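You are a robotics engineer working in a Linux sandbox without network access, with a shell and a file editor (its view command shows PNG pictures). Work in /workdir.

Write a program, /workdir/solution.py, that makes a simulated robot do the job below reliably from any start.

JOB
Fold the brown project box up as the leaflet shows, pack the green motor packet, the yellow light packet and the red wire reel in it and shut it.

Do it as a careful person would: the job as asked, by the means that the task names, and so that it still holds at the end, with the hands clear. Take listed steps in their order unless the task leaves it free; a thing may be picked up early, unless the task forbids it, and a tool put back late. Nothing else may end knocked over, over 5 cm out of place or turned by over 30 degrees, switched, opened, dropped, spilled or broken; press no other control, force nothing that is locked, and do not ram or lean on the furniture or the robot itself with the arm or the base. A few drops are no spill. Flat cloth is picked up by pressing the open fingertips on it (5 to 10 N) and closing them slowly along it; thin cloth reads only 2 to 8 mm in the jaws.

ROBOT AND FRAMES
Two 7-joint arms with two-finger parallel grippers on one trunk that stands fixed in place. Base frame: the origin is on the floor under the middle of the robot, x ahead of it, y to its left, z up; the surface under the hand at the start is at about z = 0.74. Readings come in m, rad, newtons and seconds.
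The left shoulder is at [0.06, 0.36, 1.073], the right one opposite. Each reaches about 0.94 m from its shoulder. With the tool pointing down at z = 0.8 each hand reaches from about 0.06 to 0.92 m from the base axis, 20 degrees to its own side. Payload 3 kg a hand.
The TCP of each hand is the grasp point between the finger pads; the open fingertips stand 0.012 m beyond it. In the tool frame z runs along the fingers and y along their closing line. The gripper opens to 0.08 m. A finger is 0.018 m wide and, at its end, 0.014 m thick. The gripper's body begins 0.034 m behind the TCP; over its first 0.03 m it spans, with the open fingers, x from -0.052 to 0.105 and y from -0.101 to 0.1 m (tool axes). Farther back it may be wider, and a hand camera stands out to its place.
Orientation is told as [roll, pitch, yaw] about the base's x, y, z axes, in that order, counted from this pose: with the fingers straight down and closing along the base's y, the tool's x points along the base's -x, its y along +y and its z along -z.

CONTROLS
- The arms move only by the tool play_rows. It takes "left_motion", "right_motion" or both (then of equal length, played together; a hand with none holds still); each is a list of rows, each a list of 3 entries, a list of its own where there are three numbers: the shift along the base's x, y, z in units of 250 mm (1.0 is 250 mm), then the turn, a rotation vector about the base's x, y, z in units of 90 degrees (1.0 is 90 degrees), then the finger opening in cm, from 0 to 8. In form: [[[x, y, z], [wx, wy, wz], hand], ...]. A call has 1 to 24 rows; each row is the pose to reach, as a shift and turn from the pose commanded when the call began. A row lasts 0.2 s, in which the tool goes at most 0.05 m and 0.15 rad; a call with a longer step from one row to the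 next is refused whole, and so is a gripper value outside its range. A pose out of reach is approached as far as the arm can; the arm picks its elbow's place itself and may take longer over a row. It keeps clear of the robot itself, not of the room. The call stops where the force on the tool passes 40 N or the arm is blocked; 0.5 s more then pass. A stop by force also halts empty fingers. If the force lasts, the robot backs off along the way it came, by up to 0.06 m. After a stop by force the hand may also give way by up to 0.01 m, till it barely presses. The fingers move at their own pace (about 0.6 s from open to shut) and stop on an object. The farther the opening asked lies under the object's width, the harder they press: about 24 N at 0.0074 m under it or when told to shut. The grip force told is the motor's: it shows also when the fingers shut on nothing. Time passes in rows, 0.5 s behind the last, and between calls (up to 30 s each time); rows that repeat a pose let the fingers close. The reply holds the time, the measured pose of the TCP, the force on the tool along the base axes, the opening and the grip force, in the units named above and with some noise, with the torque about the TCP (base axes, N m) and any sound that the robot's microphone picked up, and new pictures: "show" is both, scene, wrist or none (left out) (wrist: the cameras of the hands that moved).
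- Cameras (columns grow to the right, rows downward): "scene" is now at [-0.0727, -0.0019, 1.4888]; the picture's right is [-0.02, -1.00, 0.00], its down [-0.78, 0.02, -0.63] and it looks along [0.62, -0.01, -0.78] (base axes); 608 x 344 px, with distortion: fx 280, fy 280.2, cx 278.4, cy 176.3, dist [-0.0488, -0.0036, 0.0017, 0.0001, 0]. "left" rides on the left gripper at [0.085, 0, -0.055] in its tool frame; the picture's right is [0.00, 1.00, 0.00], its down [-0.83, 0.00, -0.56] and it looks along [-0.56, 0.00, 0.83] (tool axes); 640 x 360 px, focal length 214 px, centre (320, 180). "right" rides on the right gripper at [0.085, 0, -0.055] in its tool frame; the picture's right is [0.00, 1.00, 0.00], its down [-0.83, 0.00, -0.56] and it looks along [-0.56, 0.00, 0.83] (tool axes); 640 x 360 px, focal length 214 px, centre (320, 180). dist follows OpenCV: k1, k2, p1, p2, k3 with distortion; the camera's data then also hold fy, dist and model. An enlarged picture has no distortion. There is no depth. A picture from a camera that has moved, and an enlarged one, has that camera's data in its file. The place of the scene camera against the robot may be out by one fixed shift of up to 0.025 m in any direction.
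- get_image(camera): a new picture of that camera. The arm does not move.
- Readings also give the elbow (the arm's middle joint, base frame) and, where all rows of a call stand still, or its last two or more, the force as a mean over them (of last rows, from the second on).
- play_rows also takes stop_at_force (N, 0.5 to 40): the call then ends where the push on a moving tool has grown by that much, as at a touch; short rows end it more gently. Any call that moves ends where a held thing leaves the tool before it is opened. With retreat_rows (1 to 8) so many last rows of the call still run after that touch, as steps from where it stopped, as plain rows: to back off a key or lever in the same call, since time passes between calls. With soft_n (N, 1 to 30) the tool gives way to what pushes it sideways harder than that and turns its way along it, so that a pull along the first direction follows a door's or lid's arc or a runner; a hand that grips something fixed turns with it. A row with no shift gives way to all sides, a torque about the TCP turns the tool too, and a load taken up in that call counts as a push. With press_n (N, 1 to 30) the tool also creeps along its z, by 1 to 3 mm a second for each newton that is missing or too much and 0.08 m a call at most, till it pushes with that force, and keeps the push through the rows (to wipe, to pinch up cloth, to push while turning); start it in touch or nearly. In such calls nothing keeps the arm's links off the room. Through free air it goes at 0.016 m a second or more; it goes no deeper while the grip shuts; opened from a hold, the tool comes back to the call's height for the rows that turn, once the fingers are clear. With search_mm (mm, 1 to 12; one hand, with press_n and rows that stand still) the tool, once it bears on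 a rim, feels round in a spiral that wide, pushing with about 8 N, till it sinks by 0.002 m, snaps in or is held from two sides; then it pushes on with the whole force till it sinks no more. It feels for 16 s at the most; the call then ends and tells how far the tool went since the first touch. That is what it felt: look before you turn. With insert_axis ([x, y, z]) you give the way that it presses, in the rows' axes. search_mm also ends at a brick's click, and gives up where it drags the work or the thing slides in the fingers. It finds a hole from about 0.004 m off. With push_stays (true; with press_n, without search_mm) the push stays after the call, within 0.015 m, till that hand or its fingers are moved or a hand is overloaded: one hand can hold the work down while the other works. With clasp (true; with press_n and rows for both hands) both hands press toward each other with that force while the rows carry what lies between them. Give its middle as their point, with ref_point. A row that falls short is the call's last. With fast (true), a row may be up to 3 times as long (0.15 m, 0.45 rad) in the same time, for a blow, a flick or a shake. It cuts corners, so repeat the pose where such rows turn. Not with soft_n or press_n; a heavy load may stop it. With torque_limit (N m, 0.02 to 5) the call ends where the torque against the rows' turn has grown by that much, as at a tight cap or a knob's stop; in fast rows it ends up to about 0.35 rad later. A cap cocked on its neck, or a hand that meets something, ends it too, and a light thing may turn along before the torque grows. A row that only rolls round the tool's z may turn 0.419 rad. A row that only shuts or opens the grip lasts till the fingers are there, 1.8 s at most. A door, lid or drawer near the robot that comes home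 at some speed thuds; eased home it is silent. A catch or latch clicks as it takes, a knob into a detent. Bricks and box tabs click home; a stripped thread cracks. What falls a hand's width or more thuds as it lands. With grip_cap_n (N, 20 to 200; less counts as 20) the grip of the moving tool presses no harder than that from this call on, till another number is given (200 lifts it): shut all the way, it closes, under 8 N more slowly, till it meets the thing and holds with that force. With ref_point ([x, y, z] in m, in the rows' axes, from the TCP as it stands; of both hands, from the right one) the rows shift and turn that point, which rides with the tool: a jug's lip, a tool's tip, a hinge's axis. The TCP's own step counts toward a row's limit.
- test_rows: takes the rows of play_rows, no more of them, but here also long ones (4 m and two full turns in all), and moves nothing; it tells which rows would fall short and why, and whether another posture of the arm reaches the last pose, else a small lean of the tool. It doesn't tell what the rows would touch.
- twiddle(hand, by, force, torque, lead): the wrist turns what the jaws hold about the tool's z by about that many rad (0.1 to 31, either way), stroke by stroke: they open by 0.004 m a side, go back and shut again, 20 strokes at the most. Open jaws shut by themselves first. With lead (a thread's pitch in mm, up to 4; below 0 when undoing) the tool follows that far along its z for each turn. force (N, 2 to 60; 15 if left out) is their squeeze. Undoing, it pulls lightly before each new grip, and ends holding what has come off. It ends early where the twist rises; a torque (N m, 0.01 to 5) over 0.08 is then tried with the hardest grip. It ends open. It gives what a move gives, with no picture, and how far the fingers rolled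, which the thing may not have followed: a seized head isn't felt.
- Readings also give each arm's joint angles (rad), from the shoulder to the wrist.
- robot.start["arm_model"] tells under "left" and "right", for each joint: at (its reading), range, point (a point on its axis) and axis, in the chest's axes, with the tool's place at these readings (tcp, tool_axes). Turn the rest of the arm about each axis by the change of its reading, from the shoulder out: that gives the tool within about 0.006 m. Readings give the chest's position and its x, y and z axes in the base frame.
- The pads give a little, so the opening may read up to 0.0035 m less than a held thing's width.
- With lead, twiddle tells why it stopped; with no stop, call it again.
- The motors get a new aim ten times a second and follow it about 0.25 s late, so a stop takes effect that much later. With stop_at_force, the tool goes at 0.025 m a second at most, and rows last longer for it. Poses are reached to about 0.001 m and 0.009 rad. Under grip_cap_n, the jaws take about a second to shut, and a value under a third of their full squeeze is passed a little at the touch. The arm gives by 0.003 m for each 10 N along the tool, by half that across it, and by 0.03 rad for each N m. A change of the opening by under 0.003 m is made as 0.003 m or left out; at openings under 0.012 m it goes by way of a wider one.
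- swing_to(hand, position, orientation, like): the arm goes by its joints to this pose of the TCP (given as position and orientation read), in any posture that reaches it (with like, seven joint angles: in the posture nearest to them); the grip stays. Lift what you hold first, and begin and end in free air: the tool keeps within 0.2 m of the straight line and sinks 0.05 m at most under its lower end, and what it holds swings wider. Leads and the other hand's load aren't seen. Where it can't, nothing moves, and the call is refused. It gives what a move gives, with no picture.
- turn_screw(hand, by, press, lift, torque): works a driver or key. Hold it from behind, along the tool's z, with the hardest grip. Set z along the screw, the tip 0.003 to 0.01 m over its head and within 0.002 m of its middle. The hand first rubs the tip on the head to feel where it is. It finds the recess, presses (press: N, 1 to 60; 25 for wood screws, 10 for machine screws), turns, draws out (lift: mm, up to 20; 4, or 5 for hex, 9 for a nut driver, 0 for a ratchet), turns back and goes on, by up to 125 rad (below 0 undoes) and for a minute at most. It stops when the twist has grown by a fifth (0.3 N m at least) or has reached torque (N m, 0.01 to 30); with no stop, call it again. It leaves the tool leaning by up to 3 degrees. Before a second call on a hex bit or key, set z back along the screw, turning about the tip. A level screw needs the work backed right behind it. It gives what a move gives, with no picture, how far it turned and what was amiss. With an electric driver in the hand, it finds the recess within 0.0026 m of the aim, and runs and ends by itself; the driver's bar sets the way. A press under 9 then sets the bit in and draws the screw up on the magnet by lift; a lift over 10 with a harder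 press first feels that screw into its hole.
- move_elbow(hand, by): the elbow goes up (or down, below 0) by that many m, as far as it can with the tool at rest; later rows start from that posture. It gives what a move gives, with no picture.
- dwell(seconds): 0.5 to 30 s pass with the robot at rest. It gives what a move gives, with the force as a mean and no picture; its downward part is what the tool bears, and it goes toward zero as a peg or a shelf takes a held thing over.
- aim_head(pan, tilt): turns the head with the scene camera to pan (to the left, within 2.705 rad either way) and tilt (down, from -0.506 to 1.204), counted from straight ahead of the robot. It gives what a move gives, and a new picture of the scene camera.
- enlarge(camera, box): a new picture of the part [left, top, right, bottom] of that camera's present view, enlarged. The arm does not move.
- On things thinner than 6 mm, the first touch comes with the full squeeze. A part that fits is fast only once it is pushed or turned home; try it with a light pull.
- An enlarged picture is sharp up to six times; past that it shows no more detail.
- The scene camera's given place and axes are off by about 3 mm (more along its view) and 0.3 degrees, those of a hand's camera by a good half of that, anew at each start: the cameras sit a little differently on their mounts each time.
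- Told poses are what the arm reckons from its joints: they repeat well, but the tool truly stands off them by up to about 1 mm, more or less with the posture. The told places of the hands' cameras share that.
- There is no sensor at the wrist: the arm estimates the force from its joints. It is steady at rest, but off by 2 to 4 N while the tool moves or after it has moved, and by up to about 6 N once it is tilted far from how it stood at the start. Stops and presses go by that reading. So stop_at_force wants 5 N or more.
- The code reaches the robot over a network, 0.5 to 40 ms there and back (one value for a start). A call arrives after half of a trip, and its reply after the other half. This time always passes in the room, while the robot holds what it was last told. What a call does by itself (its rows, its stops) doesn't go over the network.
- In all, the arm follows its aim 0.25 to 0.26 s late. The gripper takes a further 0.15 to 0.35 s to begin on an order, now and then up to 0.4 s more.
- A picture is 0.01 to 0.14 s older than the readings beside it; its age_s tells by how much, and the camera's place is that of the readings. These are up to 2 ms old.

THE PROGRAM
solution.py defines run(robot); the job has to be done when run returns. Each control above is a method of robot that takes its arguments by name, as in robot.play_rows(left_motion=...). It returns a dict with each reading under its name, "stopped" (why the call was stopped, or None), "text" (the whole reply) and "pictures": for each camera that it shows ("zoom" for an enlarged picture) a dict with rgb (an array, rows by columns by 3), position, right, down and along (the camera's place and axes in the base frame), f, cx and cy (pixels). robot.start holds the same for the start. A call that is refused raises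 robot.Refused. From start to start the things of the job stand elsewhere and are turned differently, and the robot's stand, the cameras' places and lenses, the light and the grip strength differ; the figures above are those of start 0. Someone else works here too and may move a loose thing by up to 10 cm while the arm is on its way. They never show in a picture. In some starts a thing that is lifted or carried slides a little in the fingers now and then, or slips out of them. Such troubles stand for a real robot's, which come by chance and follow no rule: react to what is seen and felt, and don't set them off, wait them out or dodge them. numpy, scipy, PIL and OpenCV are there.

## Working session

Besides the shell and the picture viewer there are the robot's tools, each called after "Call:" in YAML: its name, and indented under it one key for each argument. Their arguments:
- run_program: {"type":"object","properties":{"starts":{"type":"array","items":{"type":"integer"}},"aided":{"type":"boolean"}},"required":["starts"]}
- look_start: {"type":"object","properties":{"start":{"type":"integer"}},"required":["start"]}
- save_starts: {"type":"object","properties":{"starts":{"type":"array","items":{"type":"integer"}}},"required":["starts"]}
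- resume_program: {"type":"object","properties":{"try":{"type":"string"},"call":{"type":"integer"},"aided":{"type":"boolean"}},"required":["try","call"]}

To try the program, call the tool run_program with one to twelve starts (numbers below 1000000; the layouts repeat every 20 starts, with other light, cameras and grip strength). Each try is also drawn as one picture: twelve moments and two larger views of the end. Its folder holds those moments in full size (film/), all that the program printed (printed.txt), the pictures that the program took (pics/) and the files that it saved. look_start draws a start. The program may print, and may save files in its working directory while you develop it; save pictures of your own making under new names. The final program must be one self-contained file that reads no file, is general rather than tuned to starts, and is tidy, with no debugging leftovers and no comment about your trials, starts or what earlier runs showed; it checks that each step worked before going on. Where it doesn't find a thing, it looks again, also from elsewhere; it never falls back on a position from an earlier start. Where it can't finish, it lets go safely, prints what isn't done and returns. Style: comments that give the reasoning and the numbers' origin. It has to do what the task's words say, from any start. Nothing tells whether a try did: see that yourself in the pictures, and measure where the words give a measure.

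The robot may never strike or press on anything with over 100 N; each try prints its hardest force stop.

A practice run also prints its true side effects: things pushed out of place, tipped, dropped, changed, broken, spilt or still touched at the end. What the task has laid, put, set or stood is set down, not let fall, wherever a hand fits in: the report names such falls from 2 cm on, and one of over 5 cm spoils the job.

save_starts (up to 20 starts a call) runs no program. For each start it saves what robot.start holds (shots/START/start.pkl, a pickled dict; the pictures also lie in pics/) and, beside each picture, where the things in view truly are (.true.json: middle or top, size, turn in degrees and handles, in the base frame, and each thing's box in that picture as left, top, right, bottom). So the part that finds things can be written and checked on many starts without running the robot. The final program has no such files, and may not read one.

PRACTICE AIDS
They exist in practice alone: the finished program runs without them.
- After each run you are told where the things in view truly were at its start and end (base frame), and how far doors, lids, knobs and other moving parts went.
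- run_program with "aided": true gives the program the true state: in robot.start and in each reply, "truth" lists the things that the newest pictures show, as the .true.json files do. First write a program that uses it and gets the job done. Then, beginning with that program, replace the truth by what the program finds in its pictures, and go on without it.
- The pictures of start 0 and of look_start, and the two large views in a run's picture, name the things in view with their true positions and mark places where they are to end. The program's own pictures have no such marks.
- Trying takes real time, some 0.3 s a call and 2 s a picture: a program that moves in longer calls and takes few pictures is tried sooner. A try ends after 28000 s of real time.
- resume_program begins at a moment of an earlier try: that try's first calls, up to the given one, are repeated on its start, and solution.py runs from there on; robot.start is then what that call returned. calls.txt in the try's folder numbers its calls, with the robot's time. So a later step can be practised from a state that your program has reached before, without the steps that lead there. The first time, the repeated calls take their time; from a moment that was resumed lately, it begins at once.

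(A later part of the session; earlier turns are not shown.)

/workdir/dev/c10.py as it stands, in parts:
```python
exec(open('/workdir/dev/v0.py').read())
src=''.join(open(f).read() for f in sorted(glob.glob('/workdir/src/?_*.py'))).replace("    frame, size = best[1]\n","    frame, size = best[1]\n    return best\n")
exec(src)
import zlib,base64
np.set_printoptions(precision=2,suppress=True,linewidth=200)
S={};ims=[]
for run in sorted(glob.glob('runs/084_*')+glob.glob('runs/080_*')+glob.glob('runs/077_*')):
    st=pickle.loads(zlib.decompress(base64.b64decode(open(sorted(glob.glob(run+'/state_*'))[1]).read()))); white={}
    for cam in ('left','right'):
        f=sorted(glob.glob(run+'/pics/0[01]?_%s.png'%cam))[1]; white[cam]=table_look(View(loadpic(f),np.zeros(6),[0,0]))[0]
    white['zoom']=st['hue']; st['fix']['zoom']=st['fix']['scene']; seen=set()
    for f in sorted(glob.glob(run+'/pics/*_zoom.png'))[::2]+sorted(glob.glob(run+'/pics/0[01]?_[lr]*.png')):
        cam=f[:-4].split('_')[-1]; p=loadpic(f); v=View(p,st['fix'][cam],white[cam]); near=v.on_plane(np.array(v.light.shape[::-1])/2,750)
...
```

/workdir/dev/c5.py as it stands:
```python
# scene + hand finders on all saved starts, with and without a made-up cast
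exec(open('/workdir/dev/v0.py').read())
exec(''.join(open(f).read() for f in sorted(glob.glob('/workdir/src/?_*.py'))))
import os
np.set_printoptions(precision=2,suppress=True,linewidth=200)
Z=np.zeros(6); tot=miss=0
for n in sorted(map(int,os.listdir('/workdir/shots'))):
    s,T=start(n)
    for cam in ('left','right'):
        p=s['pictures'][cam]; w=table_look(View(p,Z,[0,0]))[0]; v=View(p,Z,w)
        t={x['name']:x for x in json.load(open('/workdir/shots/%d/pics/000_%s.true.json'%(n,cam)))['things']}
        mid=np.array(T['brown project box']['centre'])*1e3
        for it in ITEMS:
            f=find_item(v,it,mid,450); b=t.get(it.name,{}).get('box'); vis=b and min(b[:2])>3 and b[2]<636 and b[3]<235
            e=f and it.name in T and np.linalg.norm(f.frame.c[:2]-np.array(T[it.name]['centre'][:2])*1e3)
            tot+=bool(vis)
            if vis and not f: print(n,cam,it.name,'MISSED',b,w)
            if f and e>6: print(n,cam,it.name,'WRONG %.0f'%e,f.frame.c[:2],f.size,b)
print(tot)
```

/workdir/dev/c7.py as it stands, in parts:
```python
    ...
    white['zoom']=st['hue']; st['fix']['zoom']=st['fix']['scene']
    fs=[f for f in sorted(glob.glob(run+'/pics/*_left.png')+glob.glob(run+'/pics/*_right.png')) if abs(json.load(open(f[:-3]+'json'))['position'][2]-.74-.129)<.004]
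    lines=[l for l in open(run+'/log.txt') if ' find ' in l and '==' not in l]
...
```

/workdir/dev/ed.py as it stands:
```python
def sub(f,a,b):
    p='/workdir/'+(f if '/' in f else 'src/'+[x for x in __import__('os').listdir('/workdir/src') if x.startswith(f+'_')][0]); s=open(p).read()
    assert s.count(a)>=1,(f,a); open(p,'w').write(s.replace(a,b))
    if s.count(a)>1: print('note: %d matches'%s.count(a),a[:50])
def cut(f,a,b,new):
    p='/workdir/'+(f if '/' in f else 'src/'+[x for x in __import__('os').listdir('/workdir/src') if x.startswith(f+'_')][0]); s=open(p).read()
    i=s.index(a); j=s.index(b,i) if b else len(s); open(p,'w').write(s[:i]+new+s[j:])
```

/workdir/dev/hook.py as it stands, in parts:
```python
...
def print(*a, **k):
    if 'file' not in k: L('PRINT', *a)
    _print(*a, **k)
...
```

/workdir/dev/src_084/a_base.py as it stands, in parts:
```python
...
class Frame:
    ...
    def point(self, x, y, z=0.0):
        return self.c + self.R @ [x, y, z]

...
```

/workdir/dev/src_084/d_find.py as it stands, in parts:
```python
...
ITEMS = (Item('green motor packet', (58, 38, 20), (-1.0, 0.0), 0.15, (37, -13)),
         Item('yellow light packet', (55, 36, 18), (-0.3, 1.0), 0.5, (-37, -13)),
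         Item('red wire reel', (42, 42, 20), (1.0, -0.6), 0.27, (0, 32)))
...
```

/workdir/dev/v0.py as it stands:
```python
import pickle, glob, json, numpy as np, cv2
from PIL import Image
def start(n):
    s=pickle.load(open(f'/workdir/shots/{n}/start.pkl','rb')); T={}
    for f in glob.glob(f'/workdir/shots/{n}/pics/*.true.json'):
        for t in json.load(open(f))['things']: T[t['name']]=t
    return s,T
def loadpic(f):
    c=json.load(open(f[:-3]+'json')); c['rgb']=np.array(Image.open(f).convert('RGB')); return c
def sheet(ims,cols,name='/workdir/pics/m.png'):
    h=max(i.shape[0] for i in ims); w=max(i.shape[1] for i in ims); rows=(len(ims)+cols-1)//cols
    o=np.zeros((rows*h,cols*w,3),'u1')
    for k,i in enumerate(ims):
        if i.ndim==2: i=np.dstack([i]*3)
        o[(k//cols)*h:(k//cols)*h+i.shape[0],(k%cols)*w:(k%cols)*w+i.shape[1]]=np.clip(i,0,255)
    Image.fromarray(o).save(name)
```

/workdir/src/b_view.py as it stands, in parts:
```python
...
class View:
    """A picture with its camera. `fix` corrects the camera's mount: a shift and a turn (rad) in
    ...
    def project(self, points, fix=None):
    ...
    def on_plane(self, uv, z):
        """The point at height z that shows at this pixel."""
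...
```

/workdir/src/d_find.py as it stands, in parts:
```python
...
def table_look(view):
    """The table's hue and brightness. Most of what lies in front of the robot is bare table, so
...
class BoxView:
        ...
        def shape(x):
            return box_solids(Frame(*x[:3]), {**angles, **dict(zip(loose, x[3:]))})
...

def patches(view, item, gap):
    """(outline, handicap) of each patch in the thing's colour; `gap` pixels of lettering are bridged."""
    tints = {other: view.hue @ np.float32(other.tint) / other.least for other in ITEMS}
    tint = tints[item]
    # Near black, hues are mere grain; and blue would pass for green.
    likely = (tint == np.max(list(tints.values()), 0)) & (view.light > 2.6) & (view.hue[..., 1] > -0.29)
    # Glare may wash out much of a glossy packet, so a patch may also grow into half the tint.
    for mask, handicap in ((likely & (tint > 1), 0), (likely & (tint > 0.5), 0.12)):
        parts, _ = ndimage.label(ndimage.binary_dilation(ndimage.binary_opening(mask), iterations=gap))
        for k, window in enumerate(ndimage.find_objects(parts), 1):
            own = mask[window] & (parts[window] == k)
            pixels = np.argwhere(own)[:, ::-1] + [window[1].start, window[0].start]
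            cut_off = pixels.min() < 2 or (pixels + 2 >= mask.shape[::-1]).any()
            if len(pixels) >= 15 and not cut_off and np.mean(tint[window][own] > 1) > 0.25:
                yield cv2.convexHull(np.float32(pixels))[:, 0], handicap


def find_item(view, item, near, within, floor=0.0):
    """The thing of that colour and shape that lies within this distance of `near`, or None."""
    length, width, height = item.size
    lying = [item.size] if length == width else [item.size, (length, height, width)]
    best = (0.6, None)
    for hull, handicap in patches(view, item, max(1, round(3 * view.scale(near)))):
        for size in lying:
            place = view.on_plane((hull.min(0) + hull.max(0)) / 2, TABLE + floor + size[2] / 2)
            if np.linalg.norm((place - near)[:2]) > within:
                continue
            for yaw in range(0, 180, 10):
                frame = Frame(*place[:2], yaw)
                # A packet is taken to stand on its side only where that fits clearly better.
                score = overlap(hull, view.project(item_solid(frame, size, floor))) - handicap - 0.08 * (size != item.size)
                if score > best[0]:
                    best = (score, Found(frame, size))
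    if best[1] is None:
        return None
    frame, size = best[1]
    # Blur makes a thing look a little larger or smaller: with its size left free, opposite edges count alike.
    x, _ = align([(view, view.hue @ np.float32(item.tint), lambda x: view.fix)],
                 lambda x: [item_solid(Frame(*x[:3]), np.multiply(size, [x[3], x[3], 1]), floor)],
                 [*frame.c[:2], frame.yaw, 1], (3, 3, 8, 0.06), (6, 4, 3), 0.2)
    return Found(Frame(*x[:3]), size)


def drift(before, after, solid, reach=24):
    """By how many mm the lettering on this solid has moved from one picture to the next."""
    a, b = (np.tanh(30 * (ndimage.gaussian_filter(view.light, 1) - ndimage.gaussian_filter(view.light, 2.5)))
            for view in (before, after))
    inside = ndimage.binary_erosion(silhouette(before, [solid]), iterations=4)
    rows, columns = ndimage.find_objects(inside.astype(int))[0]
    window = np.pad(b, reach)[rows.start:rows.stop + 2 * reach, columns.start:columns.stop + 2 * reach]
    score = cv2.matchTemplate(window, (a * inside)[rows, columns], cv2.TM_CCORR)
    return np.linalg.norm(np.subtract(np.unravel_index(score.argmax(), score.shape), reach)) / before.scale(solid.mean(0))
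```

```bash
cd /workdir; cat > /tmp/e.py <<'E'
exec(open('/workdir/dev/ed.py').read())
cut('d','def patches(','def find_item(','''def lettering(view):
    """The picture's fine detail."""
    return ndimage.gaussian_filter(view.light, 1) - ndimage.gaussian_filter(view.light, 2.5)


def patches(view, item, gap):
    """(outline, handicap) of each patch in the thing's colour; `gap` pixels of lettering are bridged."""
    tints = {other: view.hue @ np.float32(other.tint) / other.least for other in ITEMS}
    tint, detail = tints[item], abs(lettering(view))
    # Near black, hues are mere grain; and blue would pass for green.
    likely = (tint == np.max(list(tints.values()), 0)) & (view.light > 2.6) & (view.hue[..., 1] > -0.29)
    # Glare may wash out much of a glossy packet, so a patch may also grow into half the tint.
    for mask, handicap in ((likely & (tint > 1), 0), (likely & (tint > 0.5), 0.12)):
        parts, _ = ndimage.label(ndimage.binary_dilation(ndimage.binary_opening(mask), iterations=gap))
        for k, window in enumerate(ndimage.find_objects(parts), 1):
            own = mask[window] & (parts[window] == k)
            pixels = np.argwhere(own)[:, ::-1] + [window[1].start, window[0].start]
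            cut_off = pixels.min() < 2 or (pixels + 2 >= mask.shape[::-1]).any()
            if len(pixels) >= 15 and not cut_off and np.mean(tint[window][own] > 1) > 0.25:
                # A hand may cut a piece of a packet's size out of the green shirt, but that has no lettering.
                inside = ndimage.binary_erosion(ndimage.binary_fill_holes(parts[window] == k), iterations=gap + 3)
                plain = inside.any() and np.mean(detail[window][inside] > 0.03) < PLAIN
                DBG.append((np.mean(pixels,0), inside.sum(), np.mean(detail[window][inside] > 0.03) if inside.any() else 1))
                yield cv2.convexHull(np.float32(pixels))[:, 0], handicap + 0.25 * plain


''')
sub('d','''    a, b = (np.tanh(30 * (ndimage.gaussian_filter(view.light, 1) - ndimage.gaussian_filter(view.light, 2.5)))
            for view in (before, after))
''','''    a, b = (np.tanh(30 * lettering(view)) for view in (before, after))
''')
E
python3 /tmp/e.py; cat > dev/c11.py <<'E'
exec(open('/workdir/dev/v0.py').read())
src=''.join(open(f).read() for f in sorted(glob.glob('/workdir/src/?_*.py'))).replace("    frame, size = best[1]\n","    frame, size = best[1]\n    return best\n")
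exec(src); PLAIN=0; DBG=[]
import zlib,base64
np.set_printoptions(precision=2,suppress=True,linewidth=200)
S={}
for run in sorted(glob.glob('runs/084_*')+glob.glob('runs/080_*')+glob.glob('runs/077_*')):
    st=pickle.loads(zlib.decompress(base64.b64decode(open(sorted(glob.glob(run+'/state_*'))[1]).read()))); white={}
    for cam in ('left','right'):
        f=sorted(glob.glob(run+'/pics/0[01]?_%s.png'%cam))[1]; white[cam]=table_look(View(loadpic(f),np.zeros(6),[0,0]))[0]
    white['zoom']=st['hue']; st['fix']['zoom']=st['fix']['scene']; seen=set()
    for f in sorted(glob.glob(run+'/pics/0[0-4]?_zoom.png'))+sorted(glob.glob(run+'/pics/*_zoom.png'))[-12:]+sorted(glob.glob(run+'/pics/*_[lr]*.png')):
        cam=f[:-4].split('_')[-1]; p=loadpic(f); v=View(p,st['fix'][cam],white[cam]); near=v.on_plane(np.array(v.light.shape[::-1])/2,750)
        kind='zoom' if cam=='zoom' else 'far' if p['position'][2]>.95 else 'hover' if abs(p['position'][2]-.869)<.004 else None
        for k in range(3 if kind else 0):
            DBG.clear(); b=find_item(v,ITEMS[k],near,150 if kind=='hover' else 450)
            if b:
                uv=v.project(b[1].frame.point(0,0,10)); l=min(DBG,key=lambda d:np.linalg.norm(d[0]-uv))[2]
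                if b[1].frame.c[1]<-480: print(f,b[0],l)
                else: S.setdefault((kind,k),[]).append(l)
for k,s in sorted(S.items()): print(k,len(s),np.percentile(s,[0,5,10,25,50,90],0).T)
E
time python3 dev/c11.py
```

```text
runs/084_start8/pics/020_zoom.png 0.7579734038632348 0.2902892561983471
runs/084_start8/pics/026_zoom.png 0.7604000815778494 0.3013500482160077
runs/084_start8/pics/046_zoom.png 0.7620619340936002 0.3239980685659102
('far', 0) 65 [0.72 0.73 0.75 0.79 0.82 0.88]
('far', 1) 75 [0.46 0.54 0.56 0.62 0.67 0.78]
('far', 2) 68 [0.78 0.83 0.86 0.9  0.92 0.95]
('hover', 0) 62 [0.6  0.6  0.6  0.61 0.68 0.74]
('hover', 1) 99 [0.39 0.41 0.48 0.52 0.57 0.61]
('hover', 2) 31 [0.61 0.7  0.71 0.77 0.8  0.83]
('zoom', 0) 283 [0.55 0.61 0.64 0.66 0.69 0.75]
('zoom', 1) 287 [0.45 0.5  0.53 0.56 0.61 0.79]
('zoom', 2) 240 [0.76 0.8  0.82 0.86 0.91 0.94]
real	1m0.317s
user	0m59.894s
sys	0m0.420s
```

```bash
cd /workdir; cat > /tmp/e.py <<'E'
exec(open('/workdir/dev/ed.py').read())
cut('d',"                # A hand may cut a piece",'def find_item(','''                # A hand may cut a piece of a packet's size out of the green shirt. But that is plain, whereas
                # lettering roughens about half of a thing.
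                inside = ndimage.binary_erosion(ndimage.binary_fill_holes(parts[window] == k), iterations=gap + 3)
                plain = rough[window][inside].sum() < 0.42 * inside.sum()
                yield cv2.convexHull(np.float32(pixels))[:, 0], handicap + 0.22 * plain


''')
sub('d','tint, detail = tints[item], abs(lettering(view))','tint, rough = tints[item], abs(lettering(view)) > 0.03')
E
python3 /tmp/e.py; python3 dev/c5.py | grep -v "WRONG [6-9] "; python3 dev/c7.py | grep -v "^runs/07"; dev/build v=2
```

```text
169
runs/080_start19/pics/046_right.png #40 t48 find red f214 401,-124 y18 h20 e[3.6 0.2] 37 z10 t0 [ 4.6 -1.5]
runs/080_start19/pics/039_zoom.png #35 t42 find yellow f1226 568,335 y28 h18 e[  0.8 -10.4] -55 z9 t0 [ 2.  -9.2]
LOST runs/084_start12/pics/173_zoom.png #149 t170 find yellow f1274 612,354 y6 h18 e[ 0.2 -7.3] 51 z9 t0

runs/084_start14/pics/381_right.png #336 t647 find yellow f214 433,-228 y89 h18 e[4.8 5.6] 2 z9 t0 [4.6 5.2]
LOST runs/084_start8/pics/020_zoom.png #19 t20 find green f821 642,-583 y136 h20 e[ 282.4 -679.2] -54 z10 t0

LOST runs/084_start8/pics/046_zoom.png #41 t42 find green f1101 645,-584 y135 h20 e[ 284.8 -680.2] -55 z10 t0

zoom,reel,floor (False, False, 0.0) 63 [1.3 1.  0.  0.2] [2.2 1.8 1.  0.9] [8.4 7.  2.  2. ]
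zoom,reel,floor (False, True, 0.0) 23 [1.1 1.1 0.  0. ] [2.1 1.4 0.  0. ] [3.6 4.9 0.  0. ]
zoom,reel,floor (True, False, 0.0) 93 [1.2 1.1 2.  0.4] [2.6 2.3 4.  0.9] [10.4  9.4 55.  54.4]
zoom,reel,floor (True, False, 3.0) 42 [1.4 1.3 0.  0.1] [2.6 2.5 1.  1.1] [3.7 3.3 3.  1.3]
zoom,reel,floor (True, True, 0.0) 29 [1.4 1.4 0.  0. ] [2.7 2.  0.  0. ] [4.2 2.9 0.  0. ]
zoom,reel,floor (True, True, 3.0) 19 [1.4 1.3 0.  0. ] [3.1 1.8 0.  0. ] [3.3 1.9 0.  0. ]
1617 lines
```

Call:
run_program:
  starts: [11,12,1029,16,17,18,1002,1003]
  aided: true

```text
start 11: the program ran to its end; ended at 314 s after 177 calls; force stops 0; side effects: none; picture: runs/087_start11/film.png
truly, at the start (base frame, m): brown project box middle [0.507, 0.056, 0.741], turned 112.0 degrees; green motor packet middle [0.377, 0.315, 0.75], turned -119.0 degrees; brown project box inside top [0.506, 0.055, 0.743], turned 112.0 degrees; yellow light packet middle [0.497, 0.263, 0.749], turned 3.0 degrees; red wire reel middle [0.389, -0.191, 0.75], turned 129.0 degrees; brown project box right front ear middle [0.54, 0.189, 0.741], turned to -0.0 degrees (shut 90.0, open 0.0); brown project box right side middle [0.466, 0.159, 0.741], turned to 0.0 degrees (shut 90.0, open 0.0); brown project box left side middle [0.549, -0.046, 0.741], turned to 0.0 degrees (shut 90.0, open 0.0); deck spacer middle [0.486, 0.57, 0.766], turned 90.0 degrees; brown project box left back ear middle [0.477, -0.075, 0.741], turned to 0.0 degrees (shut 90.0, open 0.0); brown project box left front ear middle [0.623, -0.016, 0.741], turned to -0.0 degrees (shut 90.0, open 0.0); brass thumb nut middle [0.426, 0.57, 0.754], turned 90.0 degrees; brown project box left lid wing middle [0.402, -0.094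, 0.741], turned to 0.0 degrees (shut 90.0, open 0.0); brown project box inner wall middle [0.626, 0.104, 0.741], turned to 0.0 degrees (shut 90.0, open 0.0); brown project box wall top middle [0.603, 0.095, 0.741], turned to -0.0 degrees (shut 90.0, open 0.0); brown project box right back ear middle [0.394, 0.129, 0.741], turned to 0.0 degrees (shut 90.0, open 0.0)
truly, at the end (base frame, m): brown project box middle [0.5, -0.082, 0.741], turned 0.0 degrees; green motor packet middle [0.377, 0.315, 0.75], turned -119.0 degrees; brown project box inside top [0.5, -0.08, 0.743], turned 0.0 degrees; yellow light packet middle [0.508, 0.308, 0.749], turned -45.0 degrees; red wire reel middle [0.429, -0.303, 0.75], turned 84.0 degrees; deck spacer middle [0.486, 0.57, 0.766], turned 90.0 degrees; brass thumb nut middle [0.426, 0.57, 0.754], turned 90.0 degrees; brown project box inner wall middle [0.501, -0.195, 0.769], turned to 7.5 degrees (shut 90.0, open 0.0); rover battery middle [0.366, 0.577, 0.755], turned -90.0 degrees; deck spacer middle [0.486, 0.62, 0.766], turned 90.0 degrees; brass thumb nut middle [0.426, 0.62, 0.754], turned 90.0 degrees; brown project box wall top middle [0.501, -0.183, 0.748], turned to 51.5 degrees (shut 90.0, open 0.0); brown project box front wall middle [0.501, -0.16, 0.743], turned to 4.3 degrees (shut 90.0, open 0.0); rover parts board middle [0.421, 0.645, 0.752], turned -90.0 degrees; brown project box left front ear middle [0.438, -0.134, 0.764], turned to 93.3 degrees (shut 90.0, open 0.0); rover battery middle [0.366, 0.645, 0.755], turned -90.0 degrees
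truly, parts that move: brown project box right front ear turns from 90 (shut) to 0 (open) degrees: -0 at the start, -26.1 to 155.5 on the way, 91.1 at the end; brown project box right side turns from 90 (shut) to 0 (open) degrees: 0 at the start, -0.2 to 147.4 on the way, 86.6 at the end; brown project box left side turns from 90 (shut) to 0 (open) degrees: 0 at the start, -0.5 to 148.7 on the way, 88.6 at the end; brown project box left back ear turns from 90 (shut) to 0 (open) degrees: 0 at the start, -29.7 to 1.3 on the way, -12.6 at the end; brown project box left front ear turns from 90 (shut) to 0 (open) degrees: -0 at the start, -29 to 158.2 on the way, 93.3 at the end; brown project box left lid wing turns from 90 (shut) to 0 (open) degrees: 0 at the start, 0 to 0.4 on the way, 0.4 at the end; brown project box inner wall turns from 90 (shut) to 0 (open) degrees: 0 at the start, -0.7 to 18.5 on the way, 7.5 at the end; brown project box wall top turns from 90 (shut) to 0 (open) degrees: -0 at the start, -1.1 to 91 on the way, 51.5 at the end
While trying to raise the front wall: the box is not where it was.
While trying to raise the front wall: the box is not where it was.
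While trying to raise the front wall: the box is not where it was.
While trying to raise the front wall: the box is not where it was.
While trying to raise the front wall: the box is not where it was.
Not done: raise the front wall; lock the front wall; fold the near back ear; fold the far back ear; bring the things round to the front; raise the back wall; fold the near wing; fold the far wing; fold the flap; pack the green motor packet; pack the yellow light packet; pack the red wire reel; see that all is packed; shut the box.

start 12: the program ran to its end; ended at 964 s after 470 calls; force stops 0; side effects: none; picture: runs/087_start12/film.png
truly, at the start (base frame, m): brown project box middle [0.451, 0.11, 0.741], turned -84.0 degrees; green motor packet middle [0.377, 0.332, 0.75], turned 10.0 degrees; brown project box inside top [0.453, 0.11, 0.743], turned -84.0 degrees; yellow light packet middle [0.587, 0.305, 0.749], turned -114.0 degrees; red wire reel middle [0.46, -0.102, 0.75], turned 112.0 degrees; brown project box right back ear middle [0.54, 0.008, 0.741], turned to 0.0 degrees (shut 90.0, open 0.0); brown project box right lid wing middle [0.614, 0.026, 0.741], turned to 0.0 degrees (shut 90.0, open 0.0); brown project box right side middle [0.462, -0.001, 0.741], turned to 0.0 degrees (shut 90.0, open 0.0); brown project box lid middle [0.602, 0.125, 0.741], turned to -0.0 degrees (shut 90.0, open 0.0); brown project box back wall middle [0.529, 0.117, 0.741], turned to -0.0 degrees (shut 90.0, open 0.0); box leaflet middle [0.832, -0.059, 0.873], turned -91.0 degrees; brown project box lid flap middle [0.67, 0.132, 0.741], turned to 0.0 degrees (shut 90.0, open 0.0); brown project box right front ear middle [0.383, -0.009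, 0.741], turned to -0.0 degrees (shut 90.0, open 0.0); brown project box left side middle [0.44, 0.22, 0.741], turned to 0.0 degrees (shut 90.0, open 0.0); brown project box left front ear middle [0.36, 0.211, 0.741], turned to -0.0 degrees (shut 90.0, open 0.0); brass thumb nut middle [0.426, 0.62, 0.754], turned 90.0 degrees
truly, at the end (base frame, m): green motor packet middle [0.49, -0.099, 0.753], turned -68.0 degrees; deck spacer middle [0.486, 0.62, 0.766], turned 90.0 degrees; brass thumb nut middle [0.426, 0.62, 0.754], turned 90.0 degrees; brown project box wall top middle [0.47, -0.149, 0.785], turned to 87.9 degrees (shut 90.0, open 0.0); brown project box front wall middle [0.471, -0.153, 0.763], turned to 89.4 degrees (shut 90.0, open 0.0); rover battery middle [0.366, 0.627, 0.755], turned -90.0 degrees; brown project box inner wall middle [0.468, -0.146, 0.764], turned to 92.0 degrees (shut 90.0, open 0.0); brown project box lid flap middle [0.467, -0.142, 0.767], turned to 85.6 degrees (shut 90.0, open 0.0); deck spacer middle [0.486, 0.67, 0.766], turned 90.0 degrees; brass thumb nut middle [0.426, 0.67, 0.754], turned 90.0 degrees; brown project box left side middle [0.368, -0.132, 0.763], turned to 91.3 degrees (shut 90.0, open 0.0); brown project box left lid wing middle [0.37, -0.126, 0.769], turned to 91.5 degrees (shut 90.0, open 0.0); brown project box lid middle [0.447, -0.093, 0.785], turned to 92.9 degrees (shut 90.0, open 0.0); rover parts board middle [0.421, 0.695, 0.752], turned -90.0 degrees; brown project box left back ear middle [0.371, -0.074, 0.762], turned to 89.4 degrees (shut 90.0, open 0.0); brown project box right lid wing middle [0.526, -0.065, 0.769], turned to 94.0 degrees (shut 90.0, open 0.0)
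truly, parts that move: brown project box right back ear turns from 90 (shut) to 0 (open) degrees: 0 at the start, -28.3 to 156.4 on the way, 89.4 at the end; brown project box right lid wing turns from 90 (shut) to 0 (open) degrees: 0 at the start, -0.2 to 159 on the way, 94 at the end; brown project box right side turns from 90 (shut) to 0 (open) degrees: 0 at the start, 0 to 148.4 on the way, 91.3 at the end; brown project box lid turns from 90 (shut) to 0 (open) degrees: -0 at the start, -0.3 to 92.9 on the way, 92.9 at the end; brown project box back wall turns from 90 (shut) to 0 (open) degrees: -0 at the start, -0.5 to 90.6 on the way, 87 at the end; brown project box lid flap turns from 90 (shut) to 0 (open) degrees: 0 at the start, 0 to 98.9 on the way, 85.6 at the end; brown project box right front ear turns from 90 (shut) to 0 (open) degrees: -0 at the start, -27.8 to 154.4 on the way, 89.6 at the end; brown project box left side turns from 90 (shut) to 0 (open) degrees: 0 at the start, -0.2 to 150 on the way, 91.3 at the end
Not yet able to fold the far wing.
Not yet able to fold the far wing.
Not yet able to fold the far wing.
While trying to fold the far wing: the box is not where it was.

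start 1029: the program ran to its end; ended at 761 s after 397 calls; force stops 1, the hardest at 40 N; side effects: none; picture: runs/087_start1029/film.png
truly, at the start (base frame, m): brown project box middle [0.623, -0.005, 0.741], turned 48.0 degrees; green motor packet middle [0.579, 0.338, 0.75], turned -173.0 degrees; brown project box inside top [0.621, -0.004, 0.743], turned 48.0 degrees; yellow light packet middle [0.697, 0.212, 0.749], turned -85.0 degrees; red wire reel middle [0.441, -0.156, 0.75], turned 62.0 degrees; brown project box lid flap middle [0.458, 0.141, 0.741], turned to 0.0 degrees (shut 90.0, open 0.0); brown project box right lid wing middle [0.574, 0.172, 0.741], turned to 0.0 degrees (shut 90.0, open 0.0); brown project box lid middle [0.509, 0.095, 0.741], turned to -0.0 degrees (shut 90.0, open 0.0); brown project box right back ear middle [0.638, 0.129, 0.741], turned to 0.0 degrees (shut 90.0, open 0.0); brown project box back wall middle [0.564, 0.047, 0.741], turned to -0.0 degrees (shut 90.0, open 0.0); brown project box left front ear middle [0.609, -0.141, 0.741], turned to -0.0 degrees (shut 90.0, open 0.0); brown project box left lid wing middle [0.441, 0.022, 0.741], turned to 0.0 degrees (shut 90.0, open 0.0); brass thumb nut middle [0.526, 0.52, 0.754], turned 90.0 degrees; rover battery middle [0.466, 0.527, 0.755], turned -90.0 degrees; deck spacer middle [0.586, 0.52, 0.766], turned 90.0 degrees; brown project box left side middle [0.549, -0.088, 0.741], turned to 0.0 degrees (shut 90.0, open 0.0)
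truly, at the end (base frame, m): brown project box middle [0.525, -0.044, 0.741], turned 3.0 degrees; green motor packet middle [0.564, -0.055, 0.753], turned 93.0 degrees; yellow light packet middle [0.49, -0.058, 0.752], turned -88.0 degrees; rover battery middle [0.466, 0.527, 0.755], turned -90.0 degrees; brass thumb nut middle [0.526, 0.52, 0.754], turned 90.0 degrees; deck spacer middle [0.586, 0.52, 0.766], turned 90.0 degrees; brass thumb nut middle [0.526, 0.57, 0.754], turned 90.0 degrees; rover battery middle [0.466, 0.595, 0.755], turned -90.0 degrees; rover parts board middle [0.521, 0.595, 0.752], turned -90.0 degrees; brown project box wall top middle [0.528, -0.097, 0.785], turned to 84.5 degrees (shut 90.0, open 0.0); brown project box front wall middle [0.528, -0.1, 0.763], turned to 89.4 degrees (shut 90.0, open 0.0); brown project box inner wall middle [0.528, -0.093, 0.764], turned to 94.8 degrees (shut 90.0, open 0.0); brown project box lid flap middle [0.527, -0.089, 0.768], turned to 86.3 degrees (shut 90.0, open 0.0); rover deck middle [0.706, 0.606, 0.763], turned 0.0 degrees; brown project box left side middle [0.437, -0.048, 0.763], turned to 90.9 degrees (shut 90.0, open 0.0); brown project box left lid wing middle [0.441, -0.043, 0.769], turned to 91.2 degrees (shut 90.0, open 0.0)
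truly, parts that move: brown project box lid flap turns from 90 (shut) to 0 (open) degrees: 0 at the start, 0 to 93.9 on the way, 86.3 at the end; brown project box right lid wing turns from 90 (shut) to 0 (open) degrees: 0 at the start, -0.3 to 154.2 on the way, 90.9 at the end; brown project box lid turns from 90 (shut) to 0 (open) degrees: -0 at the start, -0 to 92.8 on the way, 92.8 at the end; brown project box right back ear turns from 90 (shut) to 0 (open) degrees: 0 at the start, -27.7 to 155.6 on the way, 89.4 at the end; brown project box back wall turns from 90 (shut) to 0 (open) degrees: -0 at the start, -0.2 to 90.6 on the way, 87 at the end; brown project box left front ear turns from 90 (shut) to 0 (open) degrees: -0 at the start, -32.8 to 155.6 on the way, 89.6 at the end; brown project box left lid wing turns from 90 (shut) to 0 (open) degrees: 0 at the start, 0 to 154.9 on the way, 91.2 at the end; brown project box left side turns from 90 (shut) to 0 (open) degrees: 0 at the start, 0 to 149.6 on the way, 90.9 at the end
While trying to fold the near front ear: stopped in row 11 (left hand): the force on the tool passed its limit at 40 N (the readings are from after the stop); the commanded pose is now the measured one.
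Not yet able to raise the front wall.

start 16: the program ran to its end; ended at 709 s after 398 calls; force stops 1, the hardest at 40 N; side effects: none; picture: runs/087_start16/film.png
truly, at the start (base frame, m): brown project box middle [0.428, -0.052, 0.741], turned -81.0 degrees; green motor packet middle [0.332, 0.134, 0.75], turned -93.0 degrees; brown project box inside top [0.43, -0.051, 0.743], turned -81.0 degrees; yellow light packet middle [0.48, 0.144, 0.749], turned 69.0 degrees; red wire reel middle [0.433, -0.294, 0.75], turned 100.0 degrees; brown project box right back ear middle [0.522, -0.148, 0.741], turned to 0.0 degrees (shut 90.0, open 0.0); brown project box right side middle [0.445, -0.161, 0.741], turned to 0.0 degrees (shut 90.0, open 0.0); brown project box right lid wing middle [0.595, -0.126, 0.741], turned to 0.0 degrees (shut 90.0, open 0.0); brown project box right front ear middle [0.366, -0.173, 0.741], turned to -0.0 degrees (shut 90.0, open 0.0); brown project box left lid wing middle [0.564, 0.071, 0.741], turned to 0.0 degrees (shut 90.0, open 0.0); brown project box back wall middle [0.505, -0.039, 0.741], turned to -0.0 degrees (shut 90.0, open 0.0); brown project box left back ear middle [0.487, 0.07, 0.741], turned to 0.0 degrees (shut 90.0, open 0.0); brown project box lid middle [0.577, -0.028, 0.741], turned to -0.0 degrees (shut 90.0, open 0.0); brown project box front wall middle [0.351, -0.064, 0.741], turned to -0.0 degrees (shut 90.0, open 0.0); brown project box wall top middle [0.326, -0.068, 0.741], turned to -0.0 degrees (shut 90.0, open 0.0); brown project box lid flap middle [0.645, -0.017, 0.741], turned to 0.0 degrees (shut 90.0, open 0.0)
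truly, at the end (base frame, m): brown project box middle [0.496, -0.165, 0.741], turned 11.0 degrees; green motor packet middle [0.534, -0.17, 0.753], turned -79.0 degrees; brown project box inside top [0.495, -0.163, 0.743], turned 11.0 degrees; yellow light packet middle [0.461, -0.181, 0.752], turned 101.0 degrees; red wire reel middle [0.49, -0.134, 0.753], turned 68.0 degrees; deck spacer middle [0.436, 0.47, 0.766], turned 90.0 degrees; deck spacer middle [0.436, 0.52, 0.766], turned 90.0 degrees; brass thumb nut middle [0.376, 0.47, 0.754], turned 90.0 degrees; brass thumb nut middle [0.376, 0.52, 0.754], turned 90.0 degrees; rover battery middle [0.316, 0.477, 0.755], turned -90.0 degrees; brown project box wall top middle [0.506, -0.217, 0.784], turned to 90.7 degrees (shut 90.0, open 0.0); brown project box front wall middle [0.507, -0.221, 0.763], turned to 89.3 degrees (shut 90.0, open 0.0); rover parts board middle [0.371, 0.545, 0.752], turned -90.0 degrees; rover deck middle [0.556, 0.556, 0.763], turned 0.0 degrees; brown project box inner wall middle [0.505, -0.214, 0.763], turned to 88.4 degrees (shut 90.0, open 0.0); deck rest middle [0.556, 0.555, 0.748], turned -90.0 degrees
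truly, parts that move: brown project box right back ear turns from 90 (shut) to 0 (open) degrees: 0 at the start, -32.6 to 158.6 on the way, 90 at the end; brown project box right side turns from 90 (shut) to 0 (open) degrees: 0 at the start, 0 to 149.5 on the way, 91.6 at the end; brown project box right lid wing turns from 90 (shut) to 0 (open) degrees: 0 at the start, 0 to 154.1 on the way, 85.1 at the end; brown project box right front ear turns from 90 (shut) to 0 (open) degrees: -0 at the start, -32 to 154.9 on the way, 89.6 at the end; brown project box left lid wing turns from 90 (shut) to 0 (open) degrees: 0 at the start, 0 to 154.1 on the way, 92 at the end; brown project box back wall turns from 90 (shut) to 0 (open) degrees: -0 at the start, -0.4 to 90.5 on the way, 67.8 at the end; brown project box left back ear turns from 90 (shut) to 0 (open) degrees: 0 at the start, -28.9 to 155.7 on the way, 90.1 at the end; brown project box lid turns from 90 (shut) to 0 (open) degrees: -0 at the start, -0 to 36.4 on the way, 22.9 at the end
While trying to shut the box: stopped in row 22 (right hand): the force on the tool passed its limit at 40 N (the readings are from after the stop); the commanded pose is now the measured one.
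While trying to shut the box: the box is not where it was.
While trying to shut the box: the box is not where it was.
While trying to shut the box: the box is not where it was.
While trying to shut the box: the box is not where it was.
Not done: shut the box.

start 17: the program ran to its end; ended at 733 s after 382 calls; force stops 0; side effects: none; picture: runs/087_start17/film.png
truly, at the start (base frame, m): brown project box middle [0.501, 0.041, 0.741], turned -57.0 degrees; green motor packet middle [0.377, 0.265, 0.75], turned -93.0 degrees; brown project box inside top [0.502, 0.042, 0.743], turned -57.0 degrees; yellow light packet middle [0.487, 0.276, 0.749], turned -150.0 degrees; red wire reel middle [0.534, -0.167, 0.75], turned 114.0 degrees; brown project box right front ear middle [0.493, -0.095, 0.741], turned to -0.0 degrees (shut 90.0, open 0.0); brown project box right side middle [0.561, -0.052, 0.741], turned to 0.0 degrees (shut 90.0, open 0.0); brown project box front wall middle [0.435, -0.002, 0.741], turned to -0.0 degrees (shut 90.0, open 0.0); brown project box wall top middle [0.414, -0.015, 0.741], turned to -0.0 degrees (shut 90.0, open 0.0); brown project box inner wall middle [0.394, -0.028, 0.741], turned to 0.0 degrees (shut 90.0, open 0.0); brown project box right back ear middle [0.626, -0.009, 0.741], turned to 0.0 degrees (shut 90.0, open 0.0); brown project box back wall middle [0.566, 0.084, 0.741], turned to -0.0 degrees (shut 90.0, open 0.0); brown project box left front ear middle [0.373, 0.09, 0.741], turned to -0.0 degrees (shut 90.0, open 0.0); brown project box left lid wing middle [0.575, 0.209, 0.741], turned to 0.0 degrees (shut 90.0, open 0.0); brown project box left back ear middle [0.506, 0.176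, 0.741], turned to 0.0 degrees (shut 90.0, open 0.0); brown project box left side middle [0.44, 0.134, 0.741], turned to 0.0 degrees (shut 90.0, open 0.0)
truly, at the end (base frame, m): brown project box middle [0.524, -0.053, 0.741], turned 1.0 degrees; green motor packet middle [0.562, -0.065, 0.753], turned -88.0 degrees; yellow light packet middle [0.488, -0.066, 0.752], turned 92.0 degrees; brass thumb nut middle [0.476, 0.57, 0.754], turned 90.0 degrees; deck spacer middle [0.536, 0.57, 0.766], turned 90.0 degrees; rover battery middle [0.416, 0.577, 0.755], turned -90.0 degrees; brass thumb nut middle [0.476, 0.62, 0.754], turned 90.0 degrees; deck spacer middle [0.536, 0.62, 0.766], turned 90.0 degrees; rover battery middle [0.416, 0.645, 0.755], turned -90.0 degrees; rover parts board middle [0.471, 0.645, 0.752], turned -90.0 degrees; brown project box wall top middle [0.525, -0.107, 0.785], turned to 85.0 degrees (shut 90.0, open 0.0); brown project box left front ear middle [0.464, -0.108, 0.763], turned to 89.6 degrees (shut 90.0, open 0.0); brown project box front wall middle [0.526, -0.11, 0.763], turned to 89.4 degrees (shut 90.0, open 0.0); brown project box inner wall middle [0.525, -0.103, 0.764], turned to 95.5 degrees (shut 90.0, open 0.0); brown project box lid flap middle [0.525, -0.099, 0.768], turned to 85.1 degrees (shut 90.0, open 0.0); rover deck middle [0.656, 0.656, 0.763], turned 0.0 degrees
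truly, parts that move: brown project box right front ear turns from 90 (shut) to 0 (open) degrees: -0 at the start, -29.2 to 155.2 on the way, 89.6 at the end; brown project box right side turns from 90 (shut) to 0 (open) degrees: 0 at the start, 0 to 148.8 on the way, 90.6 at the end; brown project box front wall turns from 90 (shut) to 0 (open) degrees: -0 at the start, -0 to 90.6 on the way, 89.4 at the end; brown project box wall top turns from 90 (shut) to 0 (open) degrees: -0 at the start, -0.7 to 98.2 on the way, 85 at the end; brown project box inner wall turns from 90 (shut) to 0 (open) degrees: 0 at the start, -0.4 to 108.7 on the way, 95.5 at the end; brown project box right back ear turns from 90 (shut) to 0 (open) degrees: 0 at the start, -29.8 to 156.4 on the way, 89.3 at the end; brown project box back wall turns from 90 (shut) to 0 (open) degrees: -0 at the start, -0.3 to 90.7 on the way, 86.5 at the end; brown project box left front ear turns from 90 (shut) to 0 (open) degrees: -0 at the start, -27.8 to 155.5 on the way, 89.6 at the end

start 18: the program ran to its end; ended at 744 s after 394 calls; force stops 0; side effects: none; picture: runs/087_start18/film.png
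truly, at the start (base frame, m): brown project box middle [0.492, -0.184, 0.741], turned -65.0 degrees; green motor packet middle [0.589, 0.127, 0.75], turned 34.0 degrees; brown project box inside top [0.493, -0.183, 0.743], turned -65.0 degrees; yellow light packet middle [0.428, 0.066, 0.749], turned 24.0 degrees; red wire reel middle [0.591, -0.351, 0.75], turned 23.0 degrees; brown project box left lid wing middle [0.588, -0.028, 0.741], turned to 0.0 degrees (shut 90.0, open 0.0); brown project box left back ear middle [0.515, -0.051, 0.741], turned to 0.0 degrees (shut 90.0, open 0.0); brown project box left side middle [0.445, -0.083, 0.741], turned to 0.0 degrees (shut 90.0, open 0.0); brown project box right front ear middle [0.466, -0.318, 0.741], turned to -0.0 degrees (shut 90.0, open 0.0); brown project box right side middle [0.539, -0.284, 0.741], turned to 0.0 degrees (shut 90.0, open 0.0); brown project box right back ear middle [0.609, -0.251, 0.741], turned to 0.0 degrees (shut 90.0, open 0.0); brown project box lid middle [0.629, -0.119, 0.741], turned to -0.0 degrees (shut 90.0, open 0.0); brown project box lid flap middle [0.691, -0.09, 0.741], turned to 0.0 degrees (shut 90.0, open 0.0); brown project box back wall middle [0.562, -0.15, 0.741], turned to -0.0 degrees (shut 90.0, open 0.0); deck spacer middle [0.536, 0.42, 0.766], turned 90.0 degrees; brown project box left front ear middle [0.372, -0.118, 0.741], turned to -0.0 degrees (shut 90.0, open 0.0)
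truly, at the end (base frame, m): brown project box middle [0.525, -0.081, 0.741], turned 4.0 degrees; yellow light packet middle [0.487, -0.094, 0.752], turned -85.0 degrees; brass thumb nut middle [0.476, 0.42, 0.754], turned 90.0 degrees; rover battery middle [0.416, 0.427, 0.755], turned -90.0 degrees; deck spacer middle [0.536, 0.42, 0.766], turned 90.0 degrees; brass thumb nut middle [0.476, 0.47, 0.754], turned 90.0 degrees; deck spacer middle [0.536, 0.47, 0.766], turned 90.0 degrees; rover battery middle [0.416, 0.495, 0.755], turned -90.0 degrees; rover parts board middle [0.471, 0.495, 0.752], turned -90.0 degrees; rover deck middle [0.656, 0.506, 0.763], turned 0.0 degrees; deck rest middle [0.656, 0.505, 0.748], turned -90.0 degrees; brown project box wall top middle [0.529, -0.135, 0.784], turned to 94.8 degrees (shut 90.0, open 0.0); brown project box left front ear middle [0.467, -0.139, 0.763], turned to 89.6 degrees (shut 90.0, open 0.0); brown project box front wall middle [0.529, -0.138, 0.763], turned to 89.4 degrees (shut 90.0, open 0.0); brown project box inner wall middle [0.528, -0.131, 0.763], turned to 84.2 degrees (shut 90.0, open 0.0); brown project box lid flap middle [0.528, -0.126, 0.767], turned to 86.3 degrees (shut 90.0, open 0.0)
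truly, parts that move: brown project box left lid wing turns from 90 (shut) to 0 (open) degrees: 0 at the start, -0.1 to 155.8 on the way, 92.2 at the end; brown project box left back ear turns from 90 (shut) to 0 (open) degrees: 0 at the start, -28.7 to 154.8 on the way, 89.3 at the end; brown project box left side turns from 90 (shut) to 0 (open) degrees: 0 at the start, -0.1 to 148.5 on the way, 90.1 at the end; brown project box right front ear turns from 90 (shut) to 0 (open) degrees: -0 at the start, -27.8 to 158.2 on the way, 89.6 at the end; brown project box right side turns from 90 (shut) to 0 (open) degrees: 0 at the start, 0 to 148.3 on the way, 91.5 at the end; brown project box right back ear turns from 90 (shut) to 0 (open) degrees: 0 at the start, -28 to 156.3 on the way, 89.4 at the end; brown project box lid turns from 90 (shut) to 0 (open) degrees: -0 at the start, -0 to 93.1 on the way, 93.1 at the end; brown project box lid flap turns from 90 (shut) to 0 (open) degrees: 0 at the start, -0.1 to 127.7 on the way, 86.3 at the end

start 1002: the program ran to its end; ended at 756 s after 385 calls; force stops 0; side effects: none; picture: runs/087_start1002/film.png
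truly, at the start (base frame, m): brown project box middle [0.468, -0.052, 0.741], turned -107.0 degrees; green motor packet middle [0.326, 0.183, 0.75], turned 102.0 degrees; brown project box inside top [0.47, -0.052, 0.743], turned -107.0 degrees; yellow light packet middle [0.558, 0.132, 0.749], turned -146.0 degrees; red wire reel middle [0.569, -0.362, 0.75], turned 73.0 degrees; brown project box left side middle [0.501, 0.054, 0.741], turned to 0.0 degrees (shut 90.0, open 0.0); brown project box left back ear middle [0.575, 0.031, 0.741], turned to 0.0 degrees (shut 90.0, open 0.0); brown project box left front ear middle [0.424, 0.077, 0.741], turned to -0.0 degrees (shut 90.0, open 0.0); brown project box right lid wing middle [0.586, -0.193, 0.741], turned to 0.0 degrees (shut 90.0, open 0.0); brown project box right back ear middle [0.51, -0.18, 0.741], turned to 0.0 degrees (shut 90.0, open 0.0); brown project box left lid wing middle [0.645, -0.002, 0.741], turned to 0.0 degrees (shut 90.0, open 0.0); deck spacer middle [0.486, 0.47, 0.766], turned 90.0 degrees; brown project box right side middle [0.436, -0.158, 0.741], turned to 0.0 degrees (shut 90.0, open 0.0); box leaflet middle [0.844, -0.166, 0.873], turned -88.0 degrees; brown project box lid flap middle [0.678, -0.117, 0.741], turned to 0.0 degrees (shut 90.0, open 0.0); brown project box lid middle [0.613, -0.097, 0.741], turned to -0.0 degrees (shut 90.0, open 0.0)
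truly, at the end (base frame, m): brown project box middle [0.487, -0.103, 0.741], turned 4.0 degrees; green motor packet middle [0.526, -0.115, 0.753], turned 94.0 degrees; yellow light packet middle [0.452, -0.119, 0.752], turned 93.0 degrees; deck spacer middle [0.486, 0.47, 0.766], turned 90.0 degrees; brass thumb nut middle [0.426, 0.47, 0.754], turned 90.0 degrees; deck spacer middle [0.486, 0.52, 0.766], turned 90.0 degrees; rover battery middle [0.366, 0.477, 0.755], turned -90.0 degrees; brass thumb nut middle [0.426, 0.52, 0.754], turned 90.0 degrees; rover parts board middle [0.421, 0.545, 0.752], turned -90.0 degrees; rover battery middle [0.366, 0.545, 0.755], turned -90.0 degrees; rover deck middle [0.606, 0.556, 0.763], turned 0.0 degrees; brown project box wall top middle [0.491, -0.157, 0.784], turned to 94.5 degrees (shut 90.0, open 0.0); deck rest middle [0.606, 0.555, 0.748], turned -90.0 degrees; brown project box front wall middle [0.491, -0.16, 0.763], turned to 89.4 degrees (shut 90.0, open 0.0); brown project box inner wall middle [0.49, -0.153, 0.763], turned to 84.5 degrees (shut 90.0, open 0.0); brown project box lid flap middle [0.49, -0.149, 0.767], turned to 86.2 degrees (shut 90.0, open 0.0)
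truly, parts that move: brown project box left side turns from 90 (shut) to 0 (open) degrees: 0 at the start, -0.2 to 149.5 on the way, 91.3 at the end; brown project box left back ear turns from 90 (shut) to 0 (open) degrees: 0 at the start, -33.1 to 155.5 on the way, 89.4 at the end; brown project box left front ear turns from 90 (shut) to 0 (open) degrees: -0 at the start, -32.5 to 154.7 on the way, 89.6 at the end; brown project box right lid wing turns from 90 (shut) to 0 (open) degrees: 0 at the start, -0.2 to 153.7 on the way, 90.5 at the end; brown project box right back ear turns from 90 (shut) to 0 (open) degrees: 0 at the start, -28.5 to 155.5 on the way, 89.4 at the end; brown project box left lid wing turns from 90 (shut) to 0 (open) degrees: 0 at the start, 0 to 157.4 on the way, 88 at the end; brown project box right side turns from 90 (shut) to 0 (open) degrees: 0 at the start, 0 to 148.4 on the way, 91.4 at the end; brown project box lid flap turns from 90 (shut) to 0 (open) degrees: 0 at the start, 0 to 98.9 on the way, 86.2 at the end
Not yet able to fold the near wing.

start 1003: the program ran to its end; ended at 699 s after 372 calls; force stops 0; side effects: none; picture: runs/087_start1003/film.png
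truly, at the start (base frame, m): brown project box middle [0.536, -0.039, 0.741], turned -95.0 degrees; green motor packet middle [0.608, 0.209, 0.75], turned -26.0 degrees; brown project box inside top [0.538, -0.039, 0.743], turned -95.0 degrees; yellow light packet middle [0.445, 0.165, 0.749], turned -19.0 degrees; red wire reel middle [0.444, -0.286, 0.75], turned 11.0 degrees; brown project box right side middle [0.527, -0.149, 0.741], turned to 0.0 degrees (shut 90.0, open 0.0); brown project box right front ear middle [0.447, -0.142, 0.741], turned to -0.0 degrees (shut 90.0, open 0.0); brown project box left side middle [0.545, 0.071, 0.741], turned to 0.0 degrees (shut 90.0, open 0.0); brown project box right back ear middle [0.604, -0.155, 0.741], turned to 0.0 degrees (shut 90.0, open 0.0); deck spacer middle [0.536, 0.42, 0.766], turned 90.0 degrees; brown project box left front ear middle [0.465, 0.078, 0.741], turned to -0.0 degrees (shut 90.0, open 0.0); brown project box left back ear middle [0.623, 0.065, 0.741], turned to 0.0 degrees (shut 90.0, open 0.0); brass thumb nut middle [0.476, 0.42, 0.754], turned 90.0 degrees; brown project box front wall middle [0.458, -0.033, 0.741], turned to -0.0 degrees (shut 90.0, open 0.0); deck spacer middle [0.536, 0.47, 0.766], turned 90.0 degrees; brown project box right lid wing middle [0.681, -0.151, 0.741], turned to 0.0 degrees (shut 90.0, open 0.0)
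truly, at the end (base frame, m): brown project box middle [0.521, -0.066, 0.741], turned -2.0 degrees; yellow light packet middle [0.483, -0.079, 0.752], turned -92.0 degrees; brass thumb nut middle [0.476, 0.42, 0.754], turned 90.0 degrees; rover battery middle [0.416, 0.427, 0.755], turned -90.0 degrees; deck spacer middle [0.536, 0.42, 0.766], turned 90.0 degrees; brass thumb nut middle [0.476, 0.47, 0.754], turned 90.0 degrees; deck spacer middle [0.536, 0.47, 0.766], turned 90.0 degrees; rover battery middle [0.416, 0.495, 0.755], turned -90.0 degrees; rover parts board middle [0.471, 0.495, 0.752], turned -90.0 degrees; rover deck middle [0.656, 0.506, 0.763], turned 0.0 degrees; brown project box wall top middle [0.519, -0.12, 0.784], turned to 91.0 degrees (shut 90.0, open 0.0); brown project box front wall middle [0.519, -0.123, 0.763], turned to 89.3 degrees (shut 90.0, open 0.0); brown project box inner wall middle [0.519, -0.116, 0.763], turned to 88.1 degrees (shut 90.0, open 0.0); brown project box lid flap middle [0.519, -0.112, 0.767], turned to 86.4 degrees (shut 90.0, open 0.0); brown project box lid middle [0.521, -0.059, 0.784], turned to 93.0 degrees (shut 90.0, open 0.0); brown project box left side middle [0.432, -0.063, 0.763], turned to 91.5 degrees (shut 90.0, open 0.0)
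truly, parts that move: brown project box right side turns from 90 (shut) to 0 (open) degrees: 0 at the start, -0.1 to 148.3 on the way, 91.5 at the end; brown project box right front ear turns from 90 (shut) to 0 (open) degrees: -0 at the start, -27.8 to 154.8 on the way, 89.6 at the end; brown project box left side turns from 90 (shut) to 0 (open) degrees: 0 at the start, 0 to 148.9 on the way, 91.5 at the end; brown project box right back ear turns from 90 (shut) to 0 (open) degrees: 0 at the start, -27.9 to 156.1 on the way, 89.4 at the end; brown project box left front ear turns from 90 (shut) to 0 (open) degrees: -0 at the start, -30 to 157.6 on the way, 89.6 at the end; brown project box left back ear turns from 90 (shut) to 0 (open) degrees: 0 at the start, -30.6 to 156.3 on the way, 89.4 at the end; brown project box front wall turns from 90 (shut) to 0 (open) degrees: -0 at the start, -0 to 90.6 on the way, 89.3 at the end; brown project box right lid wing turns from 90 (shut) to 0 (open) degrees: 0 at the start, 0 to 157.7 on the way, 93.5 at the end
```

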